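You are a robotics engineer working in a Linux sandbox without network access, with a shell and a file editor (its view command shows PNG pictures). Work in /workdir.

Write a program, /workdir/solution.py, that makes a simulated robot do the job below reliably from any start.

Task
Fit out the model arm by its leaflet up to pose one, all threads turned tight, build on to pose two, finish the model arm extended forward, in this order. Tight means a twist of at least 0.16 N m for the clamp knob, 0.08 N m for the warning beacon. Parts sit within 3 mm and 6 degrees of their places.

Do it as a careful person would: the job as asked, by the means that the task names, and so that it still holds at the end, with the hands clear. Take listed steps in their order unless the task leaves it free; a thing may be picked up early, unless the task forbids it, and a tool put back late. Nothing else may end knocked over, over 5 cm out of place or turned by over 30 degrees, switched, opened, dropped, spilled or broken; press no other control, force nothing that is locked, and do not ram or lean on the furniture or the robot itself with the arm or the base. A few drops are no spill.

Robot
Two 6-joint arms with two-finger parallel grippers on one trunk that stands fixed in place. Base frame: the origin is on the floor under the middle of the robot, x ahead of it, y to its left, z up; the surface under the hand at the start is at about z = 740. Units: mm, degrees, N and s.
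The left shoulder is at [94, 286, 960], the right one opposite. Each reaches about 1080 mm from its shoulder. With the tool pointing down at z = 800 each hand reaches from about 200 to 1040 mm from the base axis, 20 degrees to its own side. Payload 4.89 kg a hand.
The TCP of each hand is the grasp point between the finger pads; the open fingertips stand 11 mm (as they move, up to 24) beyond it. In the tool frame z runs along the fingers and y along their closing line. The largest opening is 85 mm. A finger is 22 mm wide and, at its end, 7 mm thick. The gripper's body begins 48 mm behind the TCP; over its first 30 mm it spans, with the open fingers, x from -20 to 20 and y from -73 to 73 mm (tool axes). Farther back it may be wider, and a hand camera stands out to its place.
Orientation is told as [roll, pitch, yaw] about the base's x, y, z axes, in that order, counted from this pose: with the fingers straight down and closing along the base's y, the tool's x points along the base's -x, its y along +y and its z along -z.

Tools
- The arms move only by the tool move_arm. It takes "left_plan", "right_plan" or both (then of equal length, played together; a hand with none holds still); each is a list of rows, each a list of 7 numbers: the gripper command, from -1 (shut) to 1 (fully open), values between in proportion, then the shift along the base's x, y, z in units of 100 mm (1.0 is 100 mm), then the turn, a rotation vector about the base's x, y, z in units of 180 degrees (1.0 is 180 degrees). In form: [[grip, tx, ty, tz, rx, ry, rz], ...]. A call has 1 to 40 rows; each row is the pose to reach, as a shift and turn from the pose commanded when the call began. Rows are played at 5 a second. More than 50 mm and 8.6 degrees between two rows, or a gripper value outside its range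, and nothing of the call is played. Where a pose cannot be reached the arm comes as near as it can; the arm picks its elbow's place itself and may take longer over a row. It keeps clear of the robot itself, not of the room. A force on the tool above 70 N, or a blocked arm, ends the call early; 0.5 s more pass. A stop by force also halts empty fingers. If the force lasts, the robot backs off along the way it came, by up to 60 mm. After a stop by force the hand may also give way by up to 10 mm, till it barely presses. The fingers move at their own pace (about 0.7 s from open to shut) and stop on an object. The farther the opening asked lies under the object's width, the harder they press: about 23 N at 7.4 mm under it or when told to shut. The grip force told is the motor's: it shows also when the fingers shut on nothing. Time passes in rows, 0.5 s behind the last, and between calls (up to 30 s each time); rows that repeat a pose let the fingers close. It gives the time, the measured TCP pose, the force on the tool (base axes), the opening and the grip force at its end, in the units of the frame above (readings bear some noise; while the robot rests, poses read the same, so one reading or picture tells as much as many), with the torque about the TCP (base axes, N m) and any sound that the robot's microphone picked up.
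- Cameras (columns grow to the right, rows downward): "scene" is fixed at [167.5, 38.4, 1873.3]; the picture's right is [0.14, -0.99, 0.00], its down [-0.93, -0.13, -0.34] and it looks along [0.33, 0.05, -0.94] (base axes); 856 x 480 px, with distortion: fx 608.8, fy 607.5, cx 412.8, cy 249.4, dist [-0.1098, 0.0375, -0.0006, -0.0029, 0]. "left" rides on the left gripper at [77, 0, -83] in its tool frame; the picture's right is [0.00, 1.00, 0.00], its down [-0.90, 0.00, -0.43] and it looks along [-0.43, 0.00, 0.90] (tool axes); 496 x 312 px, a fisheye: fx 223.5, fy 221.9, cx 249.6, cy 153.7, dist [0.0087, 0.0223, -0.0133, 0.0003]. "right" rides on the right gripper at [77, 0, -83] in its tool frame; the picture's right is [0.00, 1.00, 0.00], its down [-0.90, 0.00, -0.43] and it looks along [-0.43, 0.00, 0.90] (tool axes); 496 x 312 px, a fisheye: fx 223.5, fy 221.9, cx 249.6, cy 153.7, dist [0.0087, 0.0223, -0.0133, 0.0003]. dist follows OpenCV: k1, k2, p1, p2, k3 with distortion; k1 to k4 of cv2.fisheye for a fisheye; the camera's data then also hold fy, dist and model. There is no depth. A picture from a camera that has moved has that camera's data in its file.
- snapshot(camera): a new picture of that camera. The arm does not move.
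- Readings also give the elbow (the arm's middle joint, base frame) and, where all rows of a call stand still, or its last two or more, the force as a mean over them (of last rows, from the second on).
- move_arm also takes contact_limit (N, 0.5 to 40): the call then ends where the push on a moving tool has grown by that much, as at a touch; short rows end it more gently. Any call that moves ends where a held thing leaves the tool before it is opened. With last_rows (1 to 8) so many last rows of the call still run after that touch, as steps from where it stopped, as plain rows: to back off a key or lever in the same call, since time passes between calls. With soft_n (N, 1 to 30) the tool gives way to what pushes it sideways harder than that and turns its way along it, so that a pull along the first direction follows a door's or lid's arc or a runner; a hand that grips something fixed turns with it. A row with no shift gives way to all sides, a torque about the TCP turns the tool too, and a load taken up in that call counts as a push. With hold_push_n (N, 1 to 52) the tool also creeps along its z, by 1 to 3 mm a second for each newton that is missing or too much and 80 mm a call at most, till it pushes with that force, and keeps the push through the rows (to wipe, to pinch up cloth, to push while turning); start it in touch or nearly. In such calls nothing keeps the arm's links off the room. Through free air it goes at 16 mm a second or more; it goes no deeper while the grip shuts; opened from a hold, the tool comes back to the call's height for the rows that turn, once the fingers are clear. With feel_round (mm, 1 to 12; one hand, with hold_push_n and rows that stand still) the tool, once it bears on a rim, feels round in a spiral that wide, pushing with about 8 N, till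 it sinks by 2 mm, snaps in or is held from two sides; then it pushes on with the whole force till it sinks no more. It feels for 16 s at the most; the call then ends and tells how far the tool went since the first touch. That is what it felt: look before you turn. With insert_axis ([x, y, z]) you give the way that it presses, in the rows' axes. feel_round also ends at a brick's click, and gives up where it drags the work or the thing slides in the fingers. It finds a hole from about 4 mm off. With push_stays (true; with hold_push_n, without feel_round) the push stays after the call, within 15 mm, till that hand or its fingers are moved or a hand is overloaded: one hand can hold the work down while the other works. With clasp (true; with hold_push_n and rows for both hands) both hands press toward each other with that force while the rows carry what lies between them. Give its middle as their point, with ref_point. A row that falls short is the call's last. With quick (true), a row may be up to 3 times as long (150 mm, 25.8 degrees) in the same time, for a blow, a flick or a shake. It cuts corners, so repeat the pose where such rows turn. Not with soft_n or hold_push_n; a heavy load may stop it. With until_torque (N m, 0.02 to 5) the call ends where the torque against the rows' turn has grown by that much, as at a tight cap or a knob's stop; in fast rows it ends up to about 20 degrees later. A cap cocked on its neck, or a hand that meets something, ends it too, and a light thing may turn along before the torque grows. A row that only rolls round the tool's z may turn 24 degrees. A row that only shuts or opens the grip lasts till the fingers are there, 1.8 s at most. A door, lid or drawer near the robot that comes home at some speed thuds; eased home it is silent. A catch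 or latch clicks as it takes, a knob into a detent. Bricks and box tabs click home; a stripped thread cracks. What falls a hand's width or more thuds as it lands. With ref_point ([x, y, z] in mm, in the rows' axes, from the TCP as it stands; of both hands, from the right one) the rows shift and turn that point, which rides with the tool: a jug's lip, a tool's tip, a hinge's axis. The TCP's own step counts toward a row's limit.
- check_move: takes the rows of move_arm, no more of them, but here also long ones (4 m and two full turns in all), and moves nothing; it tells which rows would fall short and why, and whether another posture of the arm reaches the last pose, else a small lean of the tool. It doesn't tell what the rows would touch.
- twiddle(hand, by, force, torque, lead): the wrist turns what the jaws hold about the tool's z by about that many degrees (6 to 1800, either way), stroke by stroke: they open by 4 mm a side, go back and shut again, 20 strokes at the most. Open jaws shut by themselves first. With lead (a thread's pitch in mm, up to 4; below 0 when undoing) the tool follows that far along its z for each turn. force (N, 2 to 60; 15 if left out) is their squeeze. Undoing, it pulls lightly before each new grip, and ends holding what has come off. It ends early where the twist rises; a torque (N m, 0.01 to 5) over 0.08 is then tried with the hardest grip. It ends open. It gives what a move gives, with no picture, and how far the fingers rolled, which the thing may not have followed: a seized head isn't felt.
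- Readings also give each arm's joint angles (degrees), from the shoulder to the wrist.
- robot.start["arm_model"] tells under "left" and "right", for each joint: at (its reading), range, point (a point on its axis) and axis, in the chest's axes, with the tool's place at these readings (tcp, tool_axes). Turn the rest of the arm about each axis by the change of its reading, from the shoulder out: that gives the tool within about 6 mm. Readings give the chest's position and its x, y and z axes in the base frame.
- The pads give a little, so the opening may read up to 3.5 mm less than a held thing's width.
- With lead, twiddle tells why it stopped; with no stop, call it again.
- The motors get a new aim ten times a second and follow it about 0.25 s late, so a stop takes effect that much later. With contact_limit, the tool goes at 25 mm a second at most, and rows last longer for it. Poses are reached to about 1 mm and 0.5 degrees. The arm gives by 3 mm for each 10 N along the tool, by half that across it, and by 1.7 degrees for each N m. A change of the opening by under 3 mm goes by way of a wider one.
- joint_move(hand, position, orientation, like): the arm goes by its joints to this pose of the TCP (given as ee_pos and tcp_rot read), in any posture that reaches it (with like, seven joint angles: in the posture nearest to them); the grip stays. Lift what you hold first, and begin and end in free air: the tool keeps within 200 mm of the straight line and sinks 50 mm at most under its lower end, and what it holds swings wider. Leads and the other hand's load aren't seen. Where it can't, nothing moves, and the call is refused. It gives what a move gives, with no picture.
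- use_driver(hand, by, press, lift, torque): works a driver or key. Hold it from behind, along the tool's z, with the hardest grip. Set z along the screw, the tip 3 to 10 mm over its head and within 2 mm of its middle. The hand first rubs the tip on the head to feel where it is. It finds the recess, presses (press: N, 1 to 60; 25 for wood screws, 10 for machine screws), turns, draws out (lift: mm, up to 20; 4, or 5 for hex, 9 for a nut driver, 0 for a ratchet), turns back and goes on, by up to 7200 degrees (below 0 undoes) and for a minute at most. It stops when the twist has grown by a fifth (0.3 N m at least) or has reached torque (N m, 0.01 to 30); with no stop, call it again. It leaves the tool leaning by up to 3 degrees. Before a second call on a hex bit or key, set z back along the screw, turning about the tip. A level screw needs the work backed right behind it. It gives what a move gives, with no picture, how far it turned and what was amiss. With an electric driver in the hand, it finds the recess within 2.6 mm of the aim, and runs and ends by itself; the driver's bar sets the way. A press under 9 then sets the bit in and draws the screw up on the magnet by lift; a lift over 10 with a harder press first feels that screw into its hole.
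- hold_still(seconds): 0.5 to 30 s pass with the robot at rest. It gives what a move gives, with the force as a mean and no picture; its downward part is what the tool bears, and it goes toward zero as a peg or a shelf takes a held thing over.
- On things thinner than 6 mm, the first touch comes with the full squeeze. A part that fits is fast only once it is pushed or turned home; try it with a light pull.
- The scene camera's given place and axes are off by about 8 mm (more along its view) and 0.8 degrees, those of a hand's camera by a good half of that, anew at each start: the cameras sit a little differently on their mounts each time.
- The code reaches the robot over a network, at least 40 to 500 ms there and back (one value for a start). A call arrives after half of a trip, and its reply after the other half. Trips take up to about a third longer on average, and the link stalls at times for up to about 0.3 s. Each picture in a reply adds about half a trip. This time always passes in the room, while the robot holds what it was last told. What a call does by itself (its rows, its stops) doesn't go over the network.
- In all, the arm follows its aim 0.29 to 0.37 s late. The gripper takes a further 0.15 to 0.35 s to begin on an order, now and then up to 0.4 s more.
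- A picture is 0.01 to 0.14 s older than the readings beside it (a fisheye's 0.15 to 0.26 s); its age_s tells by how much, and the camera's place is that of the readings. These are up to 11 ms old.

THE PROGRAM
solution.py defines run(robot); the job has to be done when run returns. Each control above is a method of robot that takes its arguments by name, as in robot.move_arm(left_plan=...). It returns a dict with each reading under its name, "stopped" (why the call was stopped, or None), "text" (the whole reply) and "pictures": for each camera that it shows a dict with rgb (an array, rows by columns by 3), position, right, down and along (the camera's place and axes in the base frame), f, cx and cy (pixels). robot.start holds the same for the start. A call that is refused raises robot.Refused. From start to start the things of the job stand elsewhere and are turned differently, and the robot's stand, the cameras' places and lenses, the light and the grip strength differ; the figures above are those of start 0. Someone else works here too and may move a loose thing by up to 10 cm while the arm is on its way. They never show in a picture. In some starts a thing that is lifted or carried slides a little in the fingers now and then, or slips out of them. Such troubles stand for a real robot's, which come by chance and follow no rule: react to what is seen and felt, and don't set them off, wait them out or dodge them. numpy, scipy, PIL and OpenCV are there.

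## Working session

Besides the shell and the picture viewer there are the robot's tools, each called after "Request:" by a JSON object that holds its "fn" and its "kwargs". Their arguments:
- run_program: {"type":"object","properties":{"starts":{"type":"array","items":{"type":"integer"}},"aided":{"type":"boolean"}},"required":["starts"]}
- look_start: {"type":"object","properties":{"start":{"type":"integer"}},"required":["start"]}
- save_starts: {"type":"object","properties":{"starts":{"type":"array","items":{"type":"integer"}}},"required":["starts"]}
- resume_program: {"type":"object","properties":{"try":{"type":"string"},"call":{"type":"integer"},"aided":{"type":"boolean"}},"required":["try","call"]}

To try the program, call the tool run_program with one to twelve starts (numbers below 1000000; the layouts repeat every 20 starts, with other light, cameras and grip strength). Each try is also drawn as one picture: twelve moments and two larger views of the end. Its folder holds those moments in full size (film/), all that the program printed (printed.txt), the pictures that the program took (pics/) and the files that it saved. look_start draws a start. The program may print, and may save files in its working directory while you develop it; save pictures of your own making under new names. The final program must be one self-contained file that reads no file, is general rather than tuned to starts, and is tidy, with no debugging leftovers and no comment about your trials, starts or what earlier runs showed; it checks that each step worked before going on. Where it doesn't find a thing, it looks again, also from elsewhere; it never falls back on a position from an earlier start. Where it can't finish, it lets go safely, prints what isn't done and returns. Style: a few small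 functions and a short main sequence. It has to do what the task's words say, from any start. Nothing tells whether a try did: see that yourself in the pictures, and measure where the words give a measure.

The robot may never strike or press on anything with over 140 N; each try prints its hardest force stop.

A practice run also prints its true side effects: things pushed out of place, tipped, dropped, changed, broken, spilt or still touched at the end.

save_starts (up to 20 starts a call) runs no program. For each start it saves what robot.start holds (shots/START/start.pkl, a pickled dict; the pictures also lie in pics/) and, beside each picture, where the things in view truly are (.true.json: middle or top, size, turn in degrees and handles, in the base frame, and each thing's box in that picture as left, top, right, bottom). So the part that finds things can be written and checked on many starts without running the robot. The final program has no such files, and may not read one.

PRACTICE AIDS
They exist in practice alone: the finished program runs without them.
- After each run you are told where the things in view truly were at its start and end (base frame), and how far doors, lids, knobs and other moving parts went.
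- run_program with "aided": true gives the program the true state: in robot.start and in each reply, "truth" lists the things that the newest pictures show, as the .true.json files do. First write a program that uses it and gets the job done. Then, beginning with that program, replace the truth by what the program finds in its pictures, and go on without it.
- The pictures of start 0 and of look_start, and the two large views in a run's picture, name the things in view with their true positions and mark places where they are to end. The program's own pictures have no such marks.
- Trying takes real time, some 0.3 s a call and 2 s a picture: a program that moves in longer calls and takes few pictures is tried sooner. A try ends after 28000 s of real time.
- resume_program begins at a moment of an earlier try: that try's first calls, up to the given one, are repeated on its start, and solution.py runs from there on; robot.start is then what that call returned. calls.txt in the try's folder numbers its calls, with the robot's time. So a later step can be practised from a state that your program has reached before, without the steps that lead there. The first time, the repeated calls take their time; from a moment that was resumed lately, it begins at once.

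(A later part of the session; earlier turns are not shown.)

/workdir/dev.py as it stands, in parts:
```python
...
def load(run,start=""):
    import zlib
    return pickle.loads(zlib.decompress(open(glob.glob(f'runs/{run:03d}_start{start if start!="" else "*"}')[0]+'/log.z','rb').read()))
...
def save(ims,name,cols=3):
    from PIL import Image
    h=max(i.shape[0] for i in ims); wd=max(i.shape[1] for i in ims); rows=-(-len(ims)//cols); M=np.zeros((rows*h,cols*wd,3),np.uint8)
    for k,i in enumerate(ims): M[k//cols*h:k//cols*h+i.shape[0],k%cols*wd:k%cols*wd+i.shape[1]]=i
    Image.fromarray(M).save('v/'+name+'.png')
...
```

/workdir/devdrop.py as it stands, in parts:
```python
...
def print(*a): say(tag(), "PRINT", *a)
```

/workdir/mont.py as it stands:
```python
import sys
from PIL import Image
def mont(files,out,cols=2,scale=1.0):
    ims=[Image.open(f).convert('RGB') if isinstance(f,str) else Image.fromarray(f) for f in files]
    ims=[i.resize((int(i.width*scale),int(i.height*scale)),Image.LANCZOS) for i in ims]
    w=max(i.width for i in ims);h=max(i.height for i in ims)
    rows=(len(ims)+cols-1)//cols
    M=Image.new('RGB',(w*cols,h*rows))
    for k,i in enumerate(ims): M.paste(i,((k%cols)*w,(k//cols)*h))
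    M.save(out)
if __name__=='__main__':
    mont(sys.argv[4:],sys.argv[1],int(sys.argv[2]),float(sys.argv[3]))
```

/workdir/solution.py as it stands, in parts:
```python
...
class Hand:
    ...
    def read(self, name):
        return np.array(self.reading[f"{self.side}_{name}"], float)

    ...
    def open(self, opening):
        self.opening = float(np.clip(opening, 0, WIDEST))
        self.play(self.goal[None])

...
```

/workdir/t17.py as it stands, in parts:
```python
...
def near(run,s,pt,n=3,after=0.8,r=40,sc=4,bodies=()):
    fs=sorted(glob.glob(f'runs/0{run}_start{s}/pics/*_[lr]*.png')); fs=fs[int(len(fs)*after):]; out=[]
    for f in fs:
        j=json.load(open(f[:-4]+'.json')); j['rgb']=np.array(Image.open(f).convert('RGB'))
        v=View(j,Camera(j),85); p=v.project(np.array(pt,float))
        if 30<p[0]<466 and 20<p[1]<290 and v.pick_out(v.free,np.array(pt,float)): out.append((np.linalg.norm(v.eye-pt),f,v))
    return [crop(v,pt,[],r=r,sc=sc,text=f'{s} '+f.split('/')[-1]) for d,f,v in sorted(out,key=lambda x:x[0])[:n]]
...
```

Request:
{"fn": "run_program", "kwargs": {"starts": [110,111,112,113,116,117,118,119,120,121,122,123]}}

```text
start 110: the program ran to its end; ended at 1356 s after 600 calls; force stops 0; side effects: none; picture: runs/029_start110/film.png
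truly, at the start (base frame, mm): clamp knob middle [442.0, 221.0, 750.0], turned 126.0 degrees; clamp knob middle [543.0, 411.0, 750.0], turned 67.0 degrees; warning beacon middle [673.0, 413.0, 760.0], turned -140.0 degrees; stop button middle [614.0, -232.0, 752.0], turned -7.0 degrees; red motor middle [468.0, 372.0, 758.0], turned 19.0 degrees; yellow motor middle [524.0, 208.0, 757.0], turned -107.0 degrees; white encoder middle [530.0, -207.0, 747.0], turned -128.0 degrees; green motor middle [532.0, 64.0, 754.0], turned -77.0 degrees; orange encoder middle [678.0, -277.0, 747.0], turned 174.0 degrees; blue motor middle [441.0, 60.0, 750.0], turned -114.0 degrees; force sensor middle [380.0, -86.0, 752.0], turned -11.0 degrees; model hand middle [577.0, -116.0, 763.0], turned 106.0 degrees; model arm wrist middle [688.0, 69.0, 1022.0], turned to -0.0 degrees (shut -100.0, open 100.0); model arm elbow middle [683.0, 72.0, 957.0], turned to 0.0 degrees (shut -30.0, open 135.0); model arm shoulder middle [666.0, 82.0, 871.0], turned to 0.0 degrees (shut -30.0, open 90.0); model arm turret middle [659.0, 86.0, 808.0], turned to -0.0 degrees (shut -30.0, open 30.0)
truly, at the end (base frame, mm): clamp knob middle [624.0, -8.0, 758.0], turned -105.0 degrees; clamp knob middle [624.0, 218.0, 758.0], turned 72.0 degrees; warning beacon middle [695.0, 208.0, 781.0], turned -166.0 degrees; stop button middle [713.0, 8.0, 772.0], turned -7.0 degrees; red motor middle [670.0, 146.0, 786.0], turned -180.0 degrees; yellow motor middle [620.0, 80.0, 830.0], turned -90.0 degrees; white encoder middle [594.0, 80.0, 830.0], turned -90.0 degrees; green motor middle [638.0, 1.0, 873.0], turned -90.0 degrees; orange encoder middle [613.0, 1.0, 873.0], turned -90.0 degrees; blue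 motor middle [663.0, -72.0, 829.0], turned -90.0 degrees; force sensor middle [684.0, -114.0, 833.0], turned 87.0 degrees; model hand middle [684.0, -141.0, 836.0], turned 0.0 degrees; yellow circuit card middle [525.0, -567.0, 787.0], turned -90.0 degrees; blue circuit card middle [525.0, -603.0, 787.0], turned -90.0 degrees; white circuit card middle [525.0, -637.0, 787.0], turned -90.0 degrees; green circuit card middle [525.0, -675.0, 787.0], turned -90.0 degrees
truly, parts that move: model arm wrist turns from -100 (shut) to 100 (open) degrees: -0 at the start, -36 to 0.3 on the way, -36 at the end; model arm elbow turns from -30 (shut) to 135 (open) degrees: 0 at the start, 0 to 59.1 on the way, 59.1 at the end; model arm shoulder turns from -30 (shut) to 90 (open) degrees: 0 at the start, 0 to 61.6 on the way, 61.6 at the end; model arm turret turns from -30 (shut) to 30 (open) degrees: -0 at the start, -0 to 30 on the way, 29.8 at the end
The model arm is finished.

start 111: the program ran to its end; ended at 1311 s after 660 calls; force stops 0; side effects: none; picture: runs/029_start111/film.png
truly, at the start (base frame, mm): clamp knob middle [801.0, 350.0, 750.0], turned 60.0 degrees; clamp knob middle [601.0, 354.0, 750.0], turned 89.0 degrees; warning beacon middle [698.0, 458.0, 760.0], turned 62.0 degrees; stop button middle [787.0, -215.0, 752.0], turned -76.0 degrees; red motor middle [772.0, 431.0, 758.0], turned 118.0 degrees; yellow motor middle [649.0, 265.0, 757.0], turned -69.0 degrees; white encoder middle [486.0, -254.0, 747.0], turned 8.0 degrees; green motor middle [595.0, 119.0, 754.0], turned -113.0 degrees; orange encoder middle [753.0, -142.0, 747.0], turned -72.0 degrees; blue motor middle [614.0, -3.0, 750.0], turned -114.0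 degrees; force sensor middle [732.0, -46.0, 752.0], turned -39.0 degrees; model hand middle [684.0, -322.0, 763.0], turned 17.0 degrees; model arm wrist middle [788.0, 119.0, 1022.0], turned to -0.0 degrees (shut -100.0, open 100.0); model arm elbow middle [783.0, 122.0, 957.0], turned to 0.0 degrees (shut -30.0, open 135.0); model arm shoulder middle [766.0, 132.0, 871.0], turned to 0.0 degrees (shut -30.0, open 90.0); model arm turret middle [759.0, 136.0, 808.0], turned to -0.0 degrees (shut -30.0, open 30.0)
truly, at the end (base frame, mm): clamp knob middle [724.0, 42.0, 758.0], turned -174.0 degrees; clamp knob middle [724.0, 268.0, 758.0], turned 93.0 degrees; warning beacon middle [795.0, 258.0, 781.0], turned 35.0 degrees; stop button middle [813.0, 58.0, 772.0], turned -16.0 degrees; red motor middle [770.0, 196.0, 786.0], turned 0.0 degrees; yellow motor middle [720.0, 130.0, 830.0], turned -90.0 degrees; white encoder middle [694.0, 130.0, 830.0], turned 90.0 degrees; green motor middle [739.0, 51.0, 874.0], turned -90.0 degrees; orange encoder middle [713.0, 51.0, 874.0], turned -90.0 degrees; blue motor middle [764.0, -24.0, 835.0], turned -90.0 degrees; force sensor middle [785.0, -66.0, 838.0], turned 85.0 degrees; model hand middle [785.0, -93.0, 839.0], turned 180.0 degrees; yellow circuit card middle [625.0, -517.0, 787.0], turned -90.0 degrees; blue circuit card middle [625.0, -553.0, 787.0], turned -90.0 degrees; white circuit card middle [625.0, -587.0, 787.0], turned -90.0 degrees; green circuit card middle [625.0, -625.0, 787.0], turned -90.0 degrees
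truly, parts that move: model arm wrist turns from -100 (shut) to 100 (open) degrees: -0 at the start, -31.1 to 0.3 on the way, -31.1 at the end; model arm elbow turns from -30 (shut) to 135 (open) degrees: 0 at the start, 0 to 56.7 on the way, 56.6 at the end; model arm shoulder turns from -30 (shut) to 90 (open) degrees: 0 at the start, 0 to 60.8 on the way, 60.8 at the end; model arm turret turns from -30 (shut) to 30 (open) degrees: -0 at the start, -0 to 30 on the way, 30 at the end
Trying again: the white encoder was not between the fingers.
The model arm is finished.

start 112: the program ran to its end; ended at 1569 s after 790 calls; force stops 0; side effects: none; picture: runs/029_start112/film.png
truly, at the start (base frame, mm): clamp knob middle [570.0, 240.0, 750.0], turned -148.0 degrees; clamp knob middle [528.0, 141.0, 750.0], turned -147.0 degrees; warning beacon middle [662.0, 295.0, 760.0], turned 144.0 degrees; stop button middle [690.0, -209.0, 752.0], turned -90.0 degrees; red motor middle [658.0, 198.0, 758.0], turned 12.0 degrees; yellow motor middle [527.0, 59.0, 757.0], turned -77.0 degrees; white encoder middle [416.0, 5.0, 747.0], turned -150.0 degrees; green motor middle [515.0, -14.0, 754.0], turned -61.0 degrees; orange encoder middle [581.0, -252.0, 747.0], turned 64.0 degrees; blue motor middle [540.0, -119.0, 750.0], turned -110.0 degrees; force sensor middle [431.0, -183.0, 752.0], turned 162.0 degrees; model hand middle [402.0, -96.0, 763.0], turned 50.0 degrees; model arm wrist middle [688.0, -31.0, 1022.0], turned to -0.0 degrees (shut -100.0, open 100.0); model arm elbow middle [683.0, -28.0, 957.0], turned to 0.0 degrees (shut -30.0, open 135.0); model arm shoulder middle [666.0, -18.0, 871.0], turned to 0.0 degrees (shut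 -30.0, open 90.0); arm leaflet middle [864.0, 198.0, 873.0], turned -89.0 degrees
truly, at the end (base frame, mm): clamp knob middle [624.0, -108.0, 758.0], turned -20.0 degrees; clamp knob middle [624.0, 118.0, 758.0], turned -140.0 degrees; warning beacon middle [695.0, 108.0, 781.0], turned 101.0 degrees; stop button middle [713.0, -92.0, 772.0], turned -91.0 degrees; red motor middle [670.0, 46.0, 786.0], turned -90.0 degrees; yellow motor middle [620.0, -20.0, 830.0], turned -90.0 degrees; white encoder middle [594.0, -20.0, 830.0], turned 88.0 degrees; green motor middle [638.0, -99.0, 872.0], turned -90.0 degrees; orange encoder middle [613.0, -99.0, 872.0], turned 90.0 degrees; blue motor middle [663.0, -172.0, 828.0], turned 90.0 degrees; force sensor middle [684.0, -214.0, 827.0], turned 98.0 degrees; model hand middle [684.0, -242.0, 826.0], turned 180.0 degrees; yellow circuit card middle [525.0, -667.0, 787.0], turned -90.0 degrees; blue circuit card middle [525.0, -703.0, 787.0], turned -90.0 degrees; white circuit card middle [525.0, -737.0, 787.0], turned -90.0 degrees; red tape gun middle [544.0, 689.0, 769.0], turned 10.0 degrees
truly, parts that move: model arm wrist turns from -100 (shut) to 100 (open) degrees: -0 at the start, -32.5 to 0.3 on the way, -29.1 at the end; model arm elbow turns from -30 (shut) to 135 (open) degrees: 0 at the start, -0.1 to 59.3 on the way, 59.3 at the end; model arm shoulder turns from -30 (shut) to 90 (open) degrees: 0 at the start, 0 to 62 on the way, 62 at the end; model arm turret turns from -30 (shut) to 30 (open) degrees: -0 at the start, -0 to 30 on the way, 29.9 at the end
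Trying again: the right hand was held up: stopped in row 1 (right hand): the held thing left the tool; the commanded pose is now the measured one.
Trying again: the right hand was held up: stopped in row 4 (right hand): the held thing left the tool; the commanded pose is now the measured one.
Trying again: the right hand was held up: stopped in row 15 (right hand): the held thing left the tool; the commanded pose is now the measured one.
The model arm is finished.

start 113: the program ran to its end; ended at 1508 s after 619 calls; force stops 0; side effects: none; picture: runs/029_start113/film.png
truly, at the start (base frame, mm): clamp knob middle [662.0, 284.0, 750.0], turned -161.0 degrees; clamp knob middle [648.0, 381.0, 750.0], turned -18.0 degrees; warning beacon middle [526.0, 156.0, 760.0], turned -41.0 degrees; stop button middle [679.0, -245.0, 752.0], turned 144.0 degrees; red motor middle [445.0, 90.0, 758.0], turned 179.0 degrees; yellow motor middle [603.0, 146.0, 757.0], turned -122.0 degrees; white encoder middle [493.0, -55.0, 747.0], turned -70.0 degrees; green motor middle [561.0, 66.0, 754.0], turned -116.0 degrees; orange encoder middle [713.0, -77.0, 747.0], turned -40.0 degrees; blue motor middle [627.0, -107.0, 750.0], turned -85.0 degrees; force sensor middle [551.0, -313.0, 752.0], turned 20.0 degrees; model hand middle [629.0, -370.0, 763.0], turned -132.0 degrees; model arm wrist middle [738.0, 69.0, 1022.0], turned to -0.0 degrees (shut -100.0, open 100.0); model arm elbow middle [733.0, 72.0, 957.0], turned to 0.0 degrees (shut -30.0, open 135.0); model arm shoulder middle [716.0, 82.0, 871.0], turned to 0.0 degrees (shut -30.0, open 90.0); model arm turret middle [709.0, 86.0, 808.0], turned to -0.0 degrees (shut -30.0, open 30.0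)
truly, at the end (base frame, mm): clamp knob middle [674.0, -8.0, 758.0], turned -33.0 degrees; clamp knob middle [674.0, 218.0, 758.0], turned -9.0 degrees; warning beacon middle [745.0, 208.0, 781.0], turned -68.0 degrees; stop button middle [763.0, 8.0, 772.0], turned -156.0 degrees; red motor middle [720.0, 146.0, 786.0], turned 90.0 degrees; yellow motor middle [670.0, 80.0, 830.0], turned -90.0 degrees; white encoder middle [644.0, 80.0, 830.0], turned -90.0 degrees; green motor middle [688.0, 0.0, 872.0], turned -90.0 degrees; orange encoder middle [663.0, 0.0, 872.0], turned 90.0 degrees; blue motor middle [713.0, -72.0, 827.0], turned -90.0 degrees; force sensor middle [735.0, -114.0, 829.0], turned 68.0 degrees; model hand middle [735.0, -141.0, 830.0], turned 0.0 degrees; yellow circuit card middle [575.0, -567.0, 787.0], turned -90.0 degrees; blue circuit card middle [575.0, -603.0, 787.0], turned -90.0 degrees; white circuit card middle [575.0, -637.0, 787.0], turned -90.0 degrees; green circuit card middle [575.0, -675.0, 787.0], turned -90.0 degrees
truly, parts that move: model arm wrist turns from -100 (shut) to 100 (open) degrees: -0 at the start, -33.8 to 0.3 on the way, -33.8 at the end; model arm elbow turns from -30 (shut) to 135 (open) degrees: 0 at the start, 0 to 59.5 on the way, 59.5 at the end; model arm shoulder turns from -30 (shut) to 90 (open) degrees: 0 at the start, -0.1 to 62.2 on the way, 62.2 at the end; model arm turret turns from -30 (shut) to 30 (open) degrees: -0 at the start, -0 to 30 on the way, 29.9 at the end
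The model arm is finished.

start 116: the program ran to its end; ended at 1584 s after 855 calls; force stops 0; side effects: none; picture: runs/029_start116/film.png
truly, at the start (base frame, mm): clamp knob middle [574.0, 215.0, 750.0], turned -18.0 degrees; clamp knob middle [502.0, 445.0, 750.0], turned 129.0 degrees; warning beacon middle [640.0, 456.0, 760.0], turned -172.0 degrees; stop button middle [728.0, -187.0, 752.0], turned 102.0 degrees; red motor middle [439.0, 67.0, 758.0], turned 47.0 degrees; yellow motor middle [606.0, 305.0, 757.0], turned -127.0 degrees; white encoder middle [508.0, 47.0, 747.0], turned -119.0 degrees; green motor middle [583.0, 160.0, 754.0], turned -96.0 degrees; orange encoder middle [758.0, -130.0, 747.0], turned -38.0 degrees; blue motor middle [614.0, -7.0, 750.0], turned -126.0 degrees; force sensor middle [629.0, -80.0, 752.0], turned -68.0 degrees; model hand middle [751.0, -63.0, 763.0], turned -100.0 degrees; model arm wrist middle [738.0, 119.0, 1022.0], turned to -0.0 degrees (shut -100.0, open 100.0); model arm elbow middle [733.0, 122.0, 957.0], turned to 0.0 degrees (shut -30.0, open 135.0); arm leaflet middle [880.0, 404.0, 873.0], turned -81.0 degrees; model arm shoulder middle [716.0, 132.0, 871.0], turned to 0.0 degrees (shut -30.0, open 90.0)
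truly, at the end (base frame, mm): clamp knob middle [674.0, 42.0, 758.0], turned 44.0 degrees; clamp knob middle [674.0, 268.0, 758.0], turned 142.0 degrees; warning beacon middle [745.0, 258.0, 781.0], turned 159.0 degrees; red motor middle [720.0, 196.0, 786.0], turned 0.0 degrees; yellow motor middle [670.0, 130.0, 830.0], turned -90.0 degrees; white encoder middle [644.0, 130.0, 830.0], turned -90.0 degrees; green motor middle [688.0, 50.0, 872.0], turned -90.0 degrees; orange encoder middle [663.0, 51.0, 872.0], turned -90.0 degrees; blue motor middle [713.0, -21.0, 826.0], turned -90.0 degrees; force sensor middle [734.0, -64.0, 826.0], turned 180.0 degrees; model hand middle [734.0, -91.0, 827.0], turned 0.0 degrees; yellow circuit card middle [575.0, -517.0, 787.0], turned -90.0 degrees; blue circuit card middle [575.0, -553.0, 787.0], turned -90.0 degrees; white circuit card middle [575.0, -587.0, 787.0], turned -90.0 degrees; green circuit card middle [575.0, -625.0, 787.0], turned -90.0 degrees; card stand middle [575.0, -585.0, 753.0], turned -90.0 degrees
truly, parts that move: model arm wrist turns from -100 (shut) to 100 (open) degrees: -0 at the start, -33 to 0.3 on the way, -33 at the end; model arm elbow turns from -30 (shut) to 135 (open) degrees: 0 at the start, 0 to 60.2 on the way, 60.2 at the end; model arm shoulder turns from -30 (shut) to 90 (open) degrees: 0 at the start, -0.1 to 62.3 on the way, 62.3 at the end; model arm turret turns from -30 (shut) to 30 (open) degrees: -0 at the start, -0 to 30 on the way, 29.7 at the end
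Trying again: the right hand was held up: stopped in row 1 (right hand): the held thing left the tool; the commanded pose is now the measured one.
Trying again: the blue motor was not between the fingers.
Trying again: the model hand is not where it was.
Trying again: the right hand was held up: stopped in row 8 (right hand): the held thing left the tool; the commanded pose is now the measured one.
Trying again: the model hand does not go on.
The model arm is finished.

start 117: the program ran to its end; ended at 1367 s after 754 calls; force stops 0; side effects: none; picture: runs/029_start117/film.png
truly, at the start (base frame, mm): clamp knob middle [454.0, 131.0, 750.0], turned 104.0 degrees; clamp knob middle [424.0, 49.0, 750.0], turned 41.0 degrees; warning beacon middle [612.0, 361.0, 760.0], turned -11.0 degrees; stop button middle [622.0, -236.0, 752.0], turned 124.0 degrees; red motor middle [514.0, 316.0, 758.0], turned 49.0 degrees; yellow motor middle [540.0, 154.0, 757.0], turned -116.0 degrees; white encoder middle [482.0, -366.0, 747.0], turned 5.0 degrees; green motor middle [542.0, 42.0, 754.0], turned -110.0 degrees; orange encoder middle [641.0, -145.0, 747.0], turned -179.0 degrees; blue motor middle [576.0, -147.0, 750.0], turned -101.0 degrees; force sensor middle [539.0, -66.0, 752.0], turned 79.0 degrees; model hand middle [348.0, -143.0, 763.0], turned 133.0 degrees; model arm wrist middle [688.0, 19.0, 1022.0], turned to -0.0 degrees (shut -100.0, open 100.0); model arm elbow middle [683.0, 22.0, 957.0], turned to 0.0 degrees (shut -30.0, open 135.0); model arm shoulder middle [666.0, 32.0, 871.0], turned to 0.0 degrees (shut -30.0, open 90.0); model arm turret middle [659.0, 36.0, 808.0], turned to -0.0 degrees (shut -30.0, open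 30.0)
truly, at the end (base frame, mm): clamp knob middle [624.0, 168.0, 758.0], turned 111.0 degrees; clamp knob middle [624.0, -58.0, 758.0], turned 169.0 degrees; warning beacon middle [695.0, 158.0, 781.0], turned -52.0 degrees; stop button middle [713.0, -42.0, 772.0], turned 124.0 degrees; red motor middle [670.0, 96.0, 786.0], turned -90.0 degrees; yellow motor middle [620.0, 30.0, 830.0], turned -90.0 degrees; white encoder middle [594.0, 30.0, 830.0], turned 90.0 degrees; green motor middle [638.0, -49.0, 872.0], turned -90.0 degrees; orange encoder middle [612.0, -49.0, 872.0], turned -90.0 degrees; blue motor middle [663.0, -122.0, 827.0], turned -90.0 degrees; force sensor middle [684.0, -164.0, 828.0], turned 0.0 degrees; model hand middle [684.0, -191.0, 829.0], turned 180.0 degrees; yellow circuit card middle [525.0, -617.0, 787.0], turned -90.0 degrees; blue circuit card middle [525.0, -653.0, 787.0], turned -90.0 degrees; white circuit card middle [525.0, -687.0, 787.0], turned -90.0 degrees; green circuit card middle [525.0, -725.0, 787.0], turned -90.0 degrees
truly, parts that move: model arm wrist turns from -100 (shut) to 100 (open) degrees: -0 at the start, -33.7 to 0.4 on the way, -33.7 at the end; model arm elbow turns from -30 (shut) to 135 (open) degrees: 0 at the start, 0 to 60 on the way, 60 at the end; model arm shoulder turns from -30 (shut) to 90 (open) degrees: 0 at the start, -0.2 to 62.1 on the way, 62.1 at the end; model arm turret turns from -30 (shut) to 30 (open) degrees: -0 at the start, -0 to 30 on the way, 29.7 at the end
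Trying again: the white encoder is not where it was.
Trying again: the white encoder does not go on.
Trying again: the blue motor does not click home.
The model arm is finished.

start 118: the program ran to its end; ended at 1140 s after 607 calls; force stops 0; side effects: none; picture: runs/029_start118/film.png
truly, at the start (base frame, mm): clamp knob middle [486.0, 203.0, 750.0], turned -99.0 degrees; clamp knob middle [623.0, 340.0, 750.0], turned 136.0 degrees; warning beacon middle [498.0, 307.0, 760.0], turned -58.0 degrees; stop button middle [619.0, -379.0, 752.0], turned 157.0 degrees; red motor middle [415.0, 227.0, 758.0], turned 130.0 degrees; yellow motor middle [532.0, 135.0, 757.0], turned -103.0 degrees; white encoder middle [458.0, -70.0, 747.0], turned -130.0 degrees; green motor middle [545.0, 64.0, 754.0], turned -103.0 degrees; orange encoder middle [529.0, -84.0, 747.0], turned 153.0 degrees; blue motor middle [498.0, -141.0, 750.0], turned -111.0 degrees; force sensor middle [542.0, -228.0, 752.0], turned -51.0 degrees; model hand middle [671.0, -189.0, 763.0], turned 0.0 degrees; model arm elbow middle [683.0, -27.0, 957.0], turned to 0.0 degrees (shut -30.0, open 135.0); model arm wrist middle [688.0, -30.0, 1022.0], turned to -0.0 degrees (shut -100.0, open 100.0); arm leaflet middle [877.0, 300.0, 873.0], turned -87.0 degrees; model arm shoulder middle [666.0, -17.0, 871.0], turned to 0.0 degrees (shut -30.0, open 90.0)
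truly, at the end (base frame, mm): clamp knob middle [624.0, -108.0, 758.0], turned 29.0 degrees; clamp knob middle [624.0, 118.0, 758.0], turned 138.0 degrees; warning beacon middle [695.0, 108.0, 781.0], turned -100.0 degrees; stop button middle [713.0, -92.0, 772.0], turned -143.0 degrees; red motor middle [670.0, 46.0, 786.0], turned -90.0 degrees; yellow motor middle [620.0, -20.0, 830.0], turned -90.0 degrees; white encoder middle [594.0, -19.0, 830.0], turned -90.0 degrees; green motor middle [638.0, -98.0, 874.0], turned -90.0 degrees; orange encoder middle [613.0, -98.0, 874.0], turned -90.0 degrees; blue motor middle [663.0, -172.0, 832.0], turned -90.0 degrees; force sensor middle [684.0, -214.0, 835.0], turned 81.0 degrees; model hand middle [684.0, -241.0, 836.0], turned 180.0 degrees; yellow circuit card middle [525.0, -666.0, 787.0], turned -90.0 degrees; blue circuit card middle [525.0, -702.0, 787.0], turned -90.0 degrees; white circuit card middle [525.0, -737.0, 787.0], turned -90.0 degrees; red tape gun middle [544.0, 689.0, 769.0], turned 10.0 degrees
truly, parts that move: model arm elbow turns from -30 (shut) to 135 (open) degrees: 0 at the start, 0 to 59.2 on the way, 59.2 at the end; model arm wrist turns from -100 (shut) to 100 (open) degrees: -0 at the start, -33.5 to 0.3 on the way, -33.5 at the end; model arm shoulder turns from -30 (shut) to 90 (open) degrees: 0 at the start, 0 to 60.6 on the way, 60.6 at the end; model arm turret turns from -30 (shut) to 30 (open) degrees: -0 at the start, -0 to 30 on the way, 29.7 at the end
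The model arm is finished.

start 119: the program ran to its end; ended at 1418 s after 669 calls; force stops 0; side effects: none; picture: runs/029_start119/film.png
truly, at the start (base frame, mm): clamp knob middle [541.0, 238.0, 750.0], turned -138.0 degrees; clamp knob middle [643.0, 328.0, 750.0], turned -51.0 degrees; warning beacon middle [609.0, 237.0, 760.0], turned -49.0 degrees; stop button middle [547.0, -243.0, 752.0], turned 25.0 degrees; red motor middle [422.0, 365.0, 758.0], turned 17.0 degrees; yellow motor middle [481.0, 100.0, 757.0], turned -71.0 degrees; white encoder middle [517.0, 36.0, 747.0], turned 95.0 degrees; green motor middle [536.0, -22.0, 754.0], turned -93.0 degrees; orange encoder middle [648.0, -118.0, 747.0], turned -91.0 degrees; blue motor middle [559.0, -132.0, 750.0], turned -99.0 degrees; force sensor middle [410.0, -108.0, 752.0], turned -177.0 degrees; model hand middle [550.0, -341.0, 763.0], turned 136.0 degrees; model arm wrist middle [688.0, 20.0, 1022.0], turned to -0.0 degrees (shut -100.0, open 100.0); model arm elbow middle [683.0, 23.0, 957.0], turned to 0.0 degrees (shut -30.0, open 135.0); pose card middle [812.0, -313.0, 873.0], turned -92.0 degrees; model arm shoulder middle [666.0, 33.0, 871.0], turned to 0.0 degrees (shut -30.0, open 90.0)
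truly, at the end (base frame, mm): clamp knob middle [624.0, -58.0, 758.0], turned -7.0 degrees; clamp knob middle [624.0, 168.0, 758.0], turned -49.0 degrees; warning beacon middle [695.0, 158.0, 781.0], turned -89.0 degrees; stop button middle [713.0, -42.0, 772.0], turned 25.0 degrees; red motor middle [670.0, 96.0, 786.0], turned -180.0 degrees; yellow motor middle [620.0, 31.0, 830.0], turned -91.0 degrees; white encoder middle [594.0, 31.0, 830.0], turned 89.0 degrees; green motor middle [638.0, -48.0, 875.0], turned -91.0 degrees; orange encoder middle [612.0, -47.0, 875.0], turned -91.0 degrees; blue motor middle [662.0, -121.0, 831.0], turned -91.0 degrees; force sensor middle [683.0, -163.0, 832.0], turned -123.0 degrees; model hand middle [683.0, -190.0, 833.0], turned 179.0 degrees; yellow circuit card middle [525.0, -616.0, 787.0], turned -90.0 degrees; blue circuit card middle [525.0, -652.0, 787.0], turned -90.0 degrees; white circuit card middle [525.0, -687.0, 787.0], turned -90.0 degrees; green circuit card middle [525.0, -724.0, 787.0], turned -90.0 degrees
truly, parts that move: model arm wrist turns from -100 (shut) to 100 (open) degrees: -0 at the start, -32.7 to 0.3 on the way, -32.7 at the end; model arm elbow turns from -30 (shut) to 135 (open) degrees: 0 at the start, 0 to 60.6 on the way, 60.6 at the end; model arm shoulder turns from -30 (shut) to 90 (open) degrees: 0 at the start, -0.1 to 60.3 on the way, 60.3 at the end; model arm turret turns from -30 (shut) to 30 (open) degrees: -0 at the start, -0 to 30 on the way, 29.3 at the end
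Trying again: the model hand does not go on.
The model arm is finished.

start 120: the program ran to its end; ended at 1180 s after 636 calls; force stops 0; side effects: none; picture: runs/029_start120/film.png
truly, at the start (base frame, mm): clamp knob middle [367.0, 312.0, 750.0], turned 34.0 degrees; clamp knob middle [427.0, 117.0, 750.0], turned -92.0 degrees; warning beacon middle [581.0, 459.0, 760.0], turned -155.0 degrees; stop button middle [525.0, -212.0, 752.0], turned -175.0 degrees; red motor middle [626.0, 390.0, 758.0], turned 49.0 degrees; yellow motor middle [543.0, 257.0, 757.0], turned -82.0 degrees; white encoder middle [499.0, 365.0, 747.0], turned -73.0 degrees; green motor middle [549.0, 147.0, 754.0], turned -68.0 degrees; orange encoder middle [653.0, -192.0, 747.0], turned -68.0 degrees; blue motor middle [534.0, 48.0, 750.0], turned -78.0 degrees; force sensor middle [498.0, -277.0, 752.0], turned 81.0 degrees; model hand middle [676.0, -28.0, 763.0], turned -165.0 degrees; model arm wrist middle [688.0, 119.0, 1022.0], turned to -0.0 degrees (shut -100.0, open 100.0); model arm elbow middle [683.0, 122.0, 957.0], turned to 0.0 degrees (shut -30.0, open 135.0); model arm shoulder middle [666.0, 132.0, 871.0], turned to 0.0 degrees (shut -30.0, open 90.0); model arm turret middle [659.0, 136.0, 808.0], turned to -0.0 degrees (shut -30.0, open 30.0)
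truly, at the end (base frame, mm): clamp knob middle [624.0, 268.0, 758.0], turned 39.0 degrees; clamp knob middle [624.0, 42.0, 758.0], turned 36.0 degrees; warning beacon middle [695.0, 258.0, 781.0], turned 178.0 degrees; red motor middle [670.0, 196.0, 786.0], turned 0.0 degrees; yellow motor middle [620.0, 130.0, 830.0], turned -90.0 degrees; white encoder middle [594.0, 130.0, 830.0], turned -90.0 degrees; green motor middle [638.0, 53.0, 877.0], turned -90.0 degrees; orange encoder middle [613.0, 53.0, 877.0], turned -90.0 degrees; blue motor middle [663.0, -22.0, 837.0], turned -90.0 degrees; force sensor middle [684.0, -64.0, 841.0], turned 180.0 degrees; model hand middle [684.0, -91.0, 844.0], turned 0.0 degrees; yellow circuit card middle [525.0, -517.0, 787.0], turned -90.0 degrees; blue circuit card middle [525.0, -553.0, 787.0], turned -90.0 degrees; white circuit card middle [525.0, -587.0, 787.0], turned -90.0 degrees; green circuit card middle [525.0, -625.0, 787.0], turned -90.0 degrees; card stand middle [525.0, -585.0, 753.0], turned -90.0 degrees
truly, parts that move: model arm wrist turns from -100 (shut) to 100 (open) degrees: -0 at the start, -33.7 to 0.3 on the way, -33.7 at the end; model arm elbow turns from -30 (shut) to 135 (open) degrees: 0 at the start, 0 to 59.7 on the way, 59.7 at the end; model arm shoulder turns from -30 (shut) to 90 (open) degrees: 0 at the start, 0 to 58.5 on the way, 58.5 at the end; model arm turret turns from -30 (shut) to 30 (open) degrees: -0 at the start, -0 to 30 on the way, 29.8 at the end
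Trying again: the model hand is not where it was.
The model arm is finished.

start 121: the program ran to its end; ended at 1281 s after 609 calls; force stops 0; side effects: none; picture: runs/029_start121/film.png
truly, at the start (base frame, mm): clamp knob middle [564.0, 433.0, 750.0], turned -67.0 degrees; clamp knob middle [823.0, 289.0, 750.0], turned -83.0 degrees; warning beacon middle [672.0, 350.0, 760.0], turned -97.0 degrees; stop button middle [527.0, 137.0, 752.0], turned -163.0 degrees; red motor middle [773.0, -71.0, 758.0], turned -177.0 degrees; yellow motor middle [630.0, 123.0, 757.0], turned -91.0 degrees; white encoder middle [774.0, -236.0, 747.0], turned 132.0 degrees; green motor middle [619.0, 182.0, 754.0], turned -104.0 degrees; orange encoder middle [674.0, 46.0, 747.0], turned 55.0 degrees; blue motor middle [605.0, -39.0, 750.0], turned -90.0 degrees; force sensor middle [706.0, -163.0, 752.0], turned 161.0 degrees; model hand middle [630.0, -152.0, 763.0], turned -115.0 degrees; model arm wrist middle [788.0, 69.0, 1022.0], turned to -0.0 degrees (shut -100.0, open 100.0); model arm elbow middle [783.0, 72.0, 957.0], turned to 0.0 degrees (shut -30.0, open 135.0); model arm shoulder middle [766.0, 82.0, 871.0], turned to 0.0 degrees (shut -30.0, open 90.0); model arm turret middle [759.0, 86.0, 808.0], turned to -0.0 degrees (shut -30.0, open 30.0)
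truly, at the end (base frame, mm): clamp knob middle [724.0, 218.0, 758.0], turned -60.0 degrees; clamp knob middle [724.0, -8.0, 758.0], turned 45.0 degrees; warning beacon middle [795.0, 208.0, 781.0], turned -127.0 degrees; stop button middle [813.0, 8.0, 772.0], turned -103.0 degrees; red motor middle [770.0, 146.0, 786.0], turned 90.0 degrees; yellow motor middle [720.0, 80.0, 830.0], turned -90.0 degrees; white encoder middle [694.0, 80.0, 830.0], turned -90.0 degrees; green motor middle [739.0, 0.0, 871.0], turned -90.0 degrees; orange encoder middle [713.0, 0.0, 871.0], turned -90.0 degrees; blue motor middle [763.0, -72.0, 825.0], turned -90.0 degrees; force sensor middle [785.0, -114.0, 826.0], turned 102.0 degrees; model hand middle [785.0, -141.0, 827.0], turned 0.0 degrees; yellow circuit card middle [625.0, -567.0, 787.0], turned -90.0 degrees; blue circuit card middle [625.0, -603.0, 787.0], turned -90.0 degrees; white circuit card middle [625.0, -637.0, 787.0], turned -90.0 degrees; green circuit card middle [625.0, -675.0, 787.0], turned -90.0 degrees
truly, parts that move: model arm wrist turns from -100 (shut) to 100 (open) degrees: -0 at the start, -33.5 to 0.3 on the way, -33.5 at the end; model arm elbow turns from -30 (shut) to 135 (open) degrees: 0 at the start, -0.1 to 59.3 on the way, 59.3 at the end; model arm shoulder turns from -30 (shut) to 90 (open) degrees: 0 at the start, 0 to 63 on the way, 63 at the end; model arm turret turns from -30 (shut) to 30 (open) degrees: -0 at the start, -0 to 30 on the way, 30 at the end
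The model arm is finished.

start 122: the program ran to its end; ended at 1299 s after 598 calls; force stops 0; side effects: none; picture: runs/029_start122/film.png
truly, at the start (base frame, mm): clamp knob middle [746.0, 186.0, 750.0], turned 78.0 degrees; clamp knob middle [496.0, 229.0, 750.0], turned 89.0 degrees; warning beacon middle [599.0, 131.0, 760.0], turned 31.0 degrees; stop button middle [591.0, -358.0, 752.0], turned 4.0 degrees; red motor middle [695.0, 281.0, 758.0], turned 71.0 degrees; yellow motor middle [579.0, 57.0, 757.0], turned -115.0 degrees; white encoder middle [716.0, -258.0, 747.0], turned 165.0 degrees; green motor middle [527.0, -15.0, 754.0], turned -66.0 degrees; orange encoder middle [446.0, -235.0, 747.0], turned -16.0 degrees; blue motor middle [583.0, -128.0, 750.0], turned -121.0 degrees; force sensor middle [681.0, -345.0, 752.0], turned 106.0 degrees; model hand middle [511.0, -214.0, 763.0], turned -61.0 degrees; model arm wrist middle [738.0, -30.0, 1022.0], turned to -0.0 degrees (shut -100.0, open 100.0); model arm elbow middle [733.0, -27.0, 957.0], turned to 0.0 degrees (shut -30.0, open 135.0); model arm shoulder middle [716.0, -17.0, 871.0], turned to 0.0 degrees (shut -30.0, open 90.0); model arm turret middle [709.0, -13.0, 808.0], turned to -0.0 degrees (shut -30.0, open 30.0)
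truly, at the end (base frame, mm): clamp knob middle [674.0, -108.0, 758.0], turned -155.0 degrees; clamp knob middle [674.0, 118.0, 758.0], turned 96.0 degrees; warning beacon middle [745.0, 108.0, 781.0], turned -11.0 degrees; stop button middle [763.0, -92.0, 772.0], turned 64.0 degrees; red motor middle [720.0, 46.0, 786.0], turned 0.0 degrees; yellow motor middle [670.0, -20.0, 830.0], turned -90.0 degrees; white encoder middle [644.0, -20.0, 830.0], turned -90.0 degrees; green motor middle [689.0, -99.0, 872.0], turned -90.0 degrees; orange encoder middle [663.0, -99.0, 872.0], turned -90.0 degrees; blue motor middle [714.0, -172.0, 828.0], turned -90.0 degrees; force sensor middle [735.0, -214.0, 830.0], turned 0.0 degrees; model hand middle [735.0, -241.0, 831.0], turned 0.0 degrees; yellow circuit card middle [575.0, -666.0, 787.0], turned -90.0 degrees; blue circuit card middle [575.0, -702.0, 787.0], turned -90.0 degrees; white circuit card middle [575.0, -737.0, 787.0], turned -90.0 degrees; red tape gun middle [594.0, 689.0, 769.0], turned 10.0 degrees
truly, parts that move: model arm wrist turns from -100 (shut) to 100 (open) degrees: -0 at the start, -33.7 to 0.3 on the way, -33.7 at the end; model arm elbow turns from -30 (shut) to 135 (open) degrees: 0 at the start, 0 to 59.2 on the way, 59.2 at the end; model arm shoulder turns from -30 (shut) to 90 (open) degrees: 0 at the start, 0 to 62.2 on the way, 62.2 at the end; model arm turret turns from -30 (shut) to 30 (open) degrees: -0 at the start, -0 to 30 on the way, 30 at the end
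The model arm is finished.

start 123: the program ran to its end; ended at 1381 s after 722 calls; force stops 0; side effects: none; picture: runs/029_start123/film.png
truly, at the start (base frame, mm): clamp knob middle [571.0, 287.0, 750.0], turned 74.0 degrees; clamp knob middle [507.0, 382.0, 750.0], turned 138.0 degrees; warning beacon middle [538.0, 221.0, 760.0], turned 69.0 degrees; stop button middle [633.0, -351.0, 752.0], turned 85.0 degrees; red motor middle [703.0, -58.0, 758.0], turned -145.0 degrees; yellow motor middle [549.0, 144.0, 757.0], turned -78.0 degrees; white encoder middle [704.0, -116.0, 747.0], turned 88.0 degrees; green motor middle [521.0, 47.0, 754.0], turned -86.0 degrees; orange encoder middle [718.0, -175.0, 747.0], turned -78.0 degrees; blue motor middle [516.0, -61.0, 750.0], turned -58.0 degrees; force sensor middle [503.0, -155.0, 752.0], turned 33.0 degrees; model hand middle [610.0, -112.0, 763.0], turned 83.0 degrees; model arm wrist middle [688.0, 69.0, 1022.0], turned to -0.0 degrees (shut -100.0, open 100.0); model arm elbow middle [683.0, 72.0, 957.0], turned to 0.0 degrees (shut -30.0, open 135.0); model arm shoulder middle [666.0, 82.0, 871.0], turned to 0.0 degrees (shut -30.0, open 90.0); model arm turret middle [659.0, 86.0, 808.0], turned to -0.0 degrees (shut -30.0, open 30.0)
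truly, at the end (base frame, mm): clamp knob middle [624.0, -8.0, 758.0], turned -166.0 degrees; clamp knob middle [624.0, 218.0, 758.0], turned 136.0 degrees; warning beacon middle [695.0, 208.0, 781.0], turned 42.0 degrees; stop button middle [713.0, 8.0, 772.0], turned 84.0 degrees; red motor middle [670.0, 146.0, 786.0], turned -90.0 degrees; yellow motor middle [620.0, 80.0, 830.0], turned -90.0 degrees; white encoder middle [594.0, 80.0, 830.0], turned 90.0 degrees; green motor middle [639.0, 1.0, 873.0], turned -90.0 degrees; orange encoder middle [613.0, 1.0, 873.0], turned -90.0 degrees; blue motor middle [664.0, -73.0, 831.0], turned -90.0 degrees; force sensor middle [685.0, -115.0, 833.0], turned 180.0 degrees; model hand middle [685.0, -142.0, 834.0], turned 180.0 degrees; yellow circuit card middle [525.0, -567.0, 787.0], turned -90.0 degrees; blue circuit card middle [525.0, -603.0, 787.0], turned -90.0 degrees; white circuit card middle [525.0, -637.0, 787.0], turned -90.0 degrees; green circuit card middle [525.0, -675.0, 787.0], turned -90.0 degrees
truly, parts that move: model arm wrist turns from -100 (shut) to 100 (open) degrees: -0 at the start, -32 to 0.3 on the way, -31.9 at the end; model arm elbow turns from -30 (shut) to 135 (open) degrees: 0 at the start, 0 to 58.1 on the way, 58.1 at the end; model arm shoulder turns from -30 (shut) to 90 (open) degrees: 0 at the start, 0 to 61.5 on the way, 61.5 at the end; model arm turret turns from -30 (shut) to 30 (open) degrees: -0 at the start, -0 to 30 on the way, 30 at the end
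Trying again: the red motor was not between the fingers.
Trying again: the red motor does not go on.
The model arm is finished.
```

```bash
cd /workdir && cmp solution.py final_027.py && echo same && cat t17.py && ls runs/029_start116 runs/029_start116/film && ls runs/029_start116/pics | wc -l && cat runs/029_start116/printed.txt
```

```text
same
from dev import *
from PIL import Image
import sys
def near(run,s,pt,n=3,after=0.8,r=40,sc=4,bodies=()):
    fs=sorted(glob.glob(f'runs/0{run}_start{s}/pics/*_[lr]*.png')); fs=fs[int(len(fs)*after):]; out=[]
    for f in fs:
        j=json.load(open(f[:-4]+'.json')); j['rgb']=np.array(Image.open(f).convert('RGB'))
        v=View(j,Camera(j),85); p=v.project(np.array(pt,float))
        if 30<p[0]<466 and 20<p[1]<290 and v.pick_out(v.free,np.array(pt,float)): out.append((np.linalg.norm(v.eye-pt),f,v))
    return [crop(v,pt,[],r=r,sc=sc,text=f'{s} '+f.split('/')[-1]) for d,f,v in sorted(out,key=lambda x:x[0])[:n]]
if __name__=='__main__':
    save(near(27,104,(813,-92,772),4)+near(27,105,(613,1,872),8,after=0.72),'a',4)
runs/029_start116:
calls.txt
film
film.png
pics
printed.txt
solution.py

runs/029_start116/film:
00_0s.png
01_37s.png
02_108s.png
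03_154s.png
04_265s.png
05_376s.png
06_575s.png
07_788s.png
08_977s.png
09_1149s.png
10_1419s.png
11_1584s.png
338
Trying again: the right hand was held up: stopped in row 1 (right hand): the held thing left the tool; the commanded pose is now the measured one.
Trying again: the blue motor was not between the fingers.
Trying again: the model hand is not where it was.
Trying again: the right hand was held up: stopped in row 8 (right hand): the held thing left the tool; the commanded pose is now the measured one.
Trying again: the model hand does not go on.
The model arm is finished.
```

View /workdir/runs/029_start116/film.png

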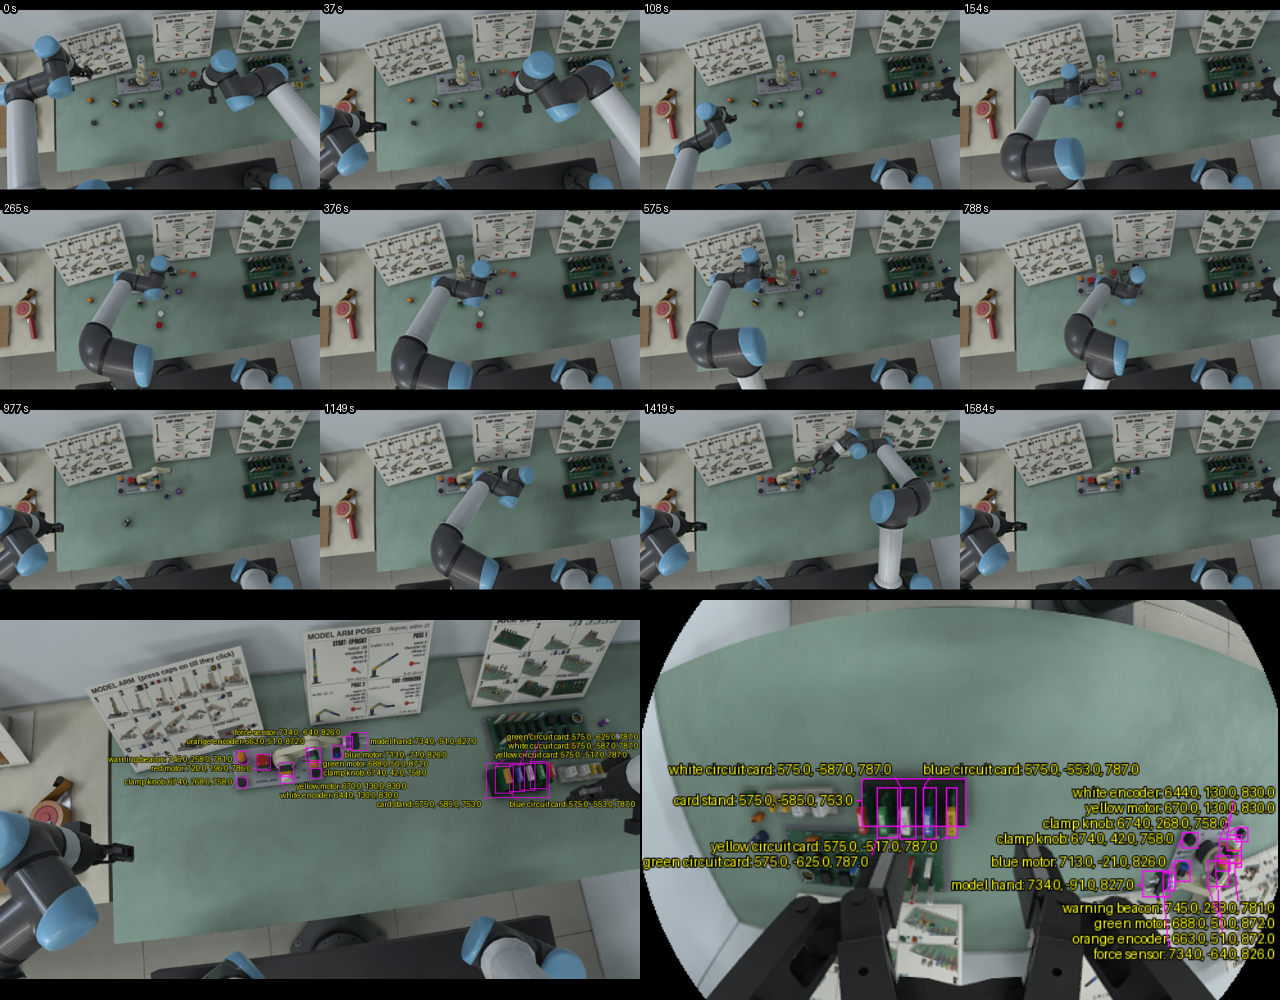

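```bash
cd /workdir && cat > t21.py <<'EOF'
from t17 import *
save(near(29,116,(763,58,772),4,after=0.85)+near(29,120,(713,58,772),4,after=0.85),'a',4)
EOF
python3 t21.py; ls -t v | head -3; grep -n "def save" -A8 dev.py
```

```text
a.png
enc.png
cl.png
57:def save(ims,name,cols=3):
58-    from PIL import Image
59-    h=max(i.shape[0] for i in ims); wd=max(i.shape[1] for i in ims); rows=-(-len(ims)//cols); M=np.zeros((rows*h,cols*wd,3),np.uint8)
60-    for k,i in enumerate(ims): M[k//cols*h:k//cols*h+i.shape[0],k%cols*wd:k%cols*wd+i.shape[1]]=i
61-    Image.fromarray(M).save('v/'+name+'.png')
62-def states(run,start):
63-    import zlib
64-    return pickle.loads(zlib.decompress(open(f'runs/{run:03d}_start{start}/states.z','rb').read()))
65-class Run:
```

View /workdir/v/a.png

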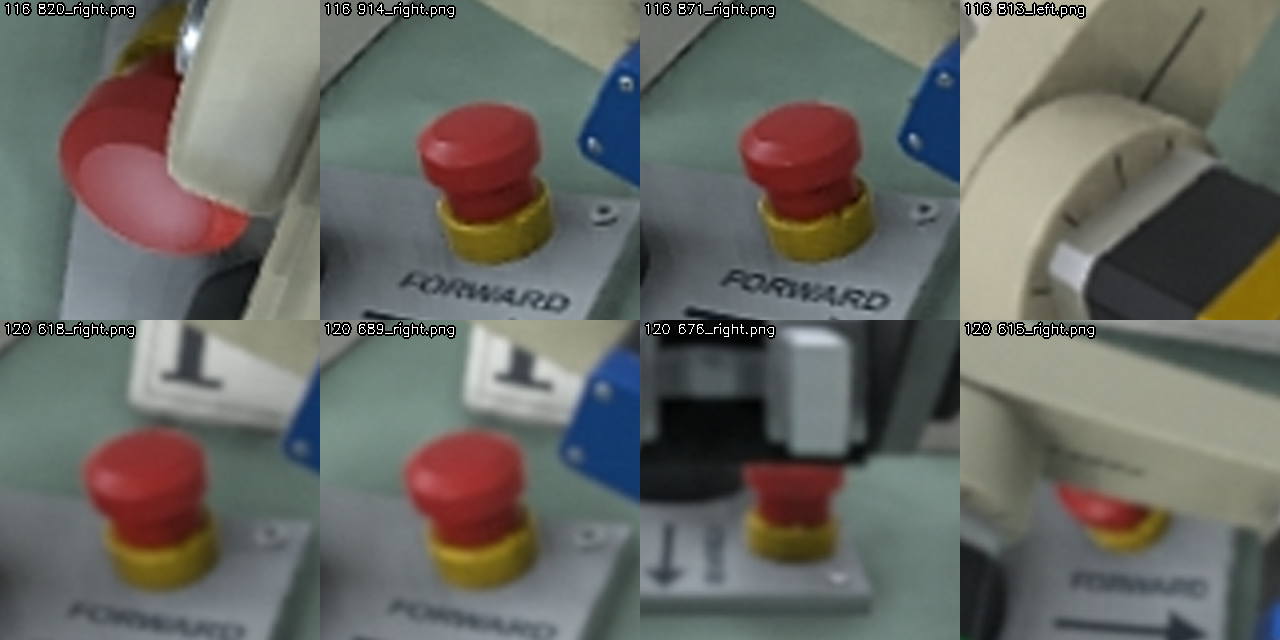

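```bash
cd /workdir && for d in runs/027_start* runs/029_start*; do cmp -s $d/solution.py solution.py || echo "DIFFERENT $d"; done; ls -d runs/027_start* runs/029_start* | wc -l
echo "--- messages"; cat runs/027_start*/printed.txt runs/029_start*/printed.txt | sed -E 's/row [0-9]+/row N/; s/(left|right) hand/X hand/g; s/the (rear clamp knob|front clamp knob|red motor|stop button|warning beacon|yellow motor|white encoder|green motor|orange encoder|blue motor|force sensor|model hand)/PART/' | cut -c1-130 | sort | uniq -c | sort -rn
echo "--- starts with slips"; grep -c "left the tool\|slipped" runs/027_start*/printed.txt runs/029_start*/printed.txt | grep -v ":0"
echo "--- twiddle calls"; grep -i twiddle runs/029_start113/calls.txt | cut -c1-220
echo "--- lint"; python3 -m pyflakes solution.py 2>&1 | head; awk 'length>120' solution.py | wc -l; grep -n -i "truth\|open(\"\|pickle\|imwrite\|debug\|start [0-9]\|trial run\|earlier run" solution.py; grep -n "print(" solution.py
```

```text
24
--- messages
     24 The model arm is finished.
      9 Trying again: the X hand was held up: stopped in row N (X hand): the held thing left the tool; the commanded pose is now the measu
      9 Trying again: PART is not where it was.
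      6 Trying again: PART does not go on.
      5 Trying again: PART was not between the fingers.
      1 Trying again: PART slipped out of the fingers.
      1 Trying again: PART does not click home.
--- starts with slips
runs/027_start102/printed.txt:2
runs/027_start104/printed.txt:2
runs/027_start108/printed.txt:1
runs/029_start112/printed.txt:3
runs/029_start116/printed.txt:2
--- twiddle calls
102 275.5 s twiddle
157 439.1 s twiddle
159 460.6 s twiddle
295 797.6 s twiddle
--- lint
python3.13: No module named pyflakes
0
1769:            print(f"Trying again: {trouble}.")
1779:            print(f"While withdrawing: {trouble}.")
1789:        print(f"Giving up: {trouble}.")
1792:    print(f"Not done: {left}" if left else "The model arm is finished.")
```

```bash
cd /workdir && cut -c1-150 runs/027_start104/printed.txt; echo; cut -c1-150 runs/027_start102/printed.txt; echo; cut -c1-150 runs/027_start108/printed.txt; echo; head -3 runs/027_start104/calls.txt; grep -n -i "left the\|stop" runs/027_start104/calls.txt | head; python3 -c "import ast,sys; ast.parse(open('solution.py').read()); print('parses')"; cmp solution.py runs/029_start123/solution.py && echo "solution.py = last run"
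```

```text
Trying again: the red motor is not where it was.
Trying again: the force sensor slipped out of the fingers.
Trying again: the right hand was held up: stopped in row 1 (right hand): the held thing left the tool; the commanded pose is now the measured one.
The model arm is finished.

Trying again: the rear clamp knob is not where it was.
Trying again: the left hand was held up: stopped in row 1 (left hand): the held thing left the tool; the commanded pose is now the measured one.
Trying again: the right hand was held up: stopped in row 3 (right hand): the held thing left the tool; the commanded pose is now the measured one.
The model arm is finished.

Trying again: the green motor was not between the fingers.
Trying again: the right hand was held up: stopped in row 11 (right hand): the held thing left the tool; the commanded pose is now the measured one.
The model arm is finished.

1 1.2 s move_arm
2 2.8 s move_arm
3 5.2 s move_arm
parses
solution.py = last run
```

```bash
cd /workdir && python3 - <<'EOF'
import glob, json
# runs of pictures taken from the overview height: the first survey, then one for each search for a lost part
fs=sorted(glob.glob('runs/027_start104/pics/*_[lr]*.json'),key=lambda f:int(f.split('/')[-1].split('_')[0]))
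groups=[];prev=False
for f in fs:
    j=json.load(open(f)); high=j['position'][2]>1190 and abs(j['along'][2]+0.903)<0.02
    n=int(f.split('/')[-1].split('_')[0])
    if high and not prev: groups.append([])
    if high: groups[-1].append(n)
    prev=high
print([(g[0],g[-1],len(g)) for g in groups])
EOF
```

```text
[(8, 36, 8), (219, 243, 8), (666, 689, 8)]
```

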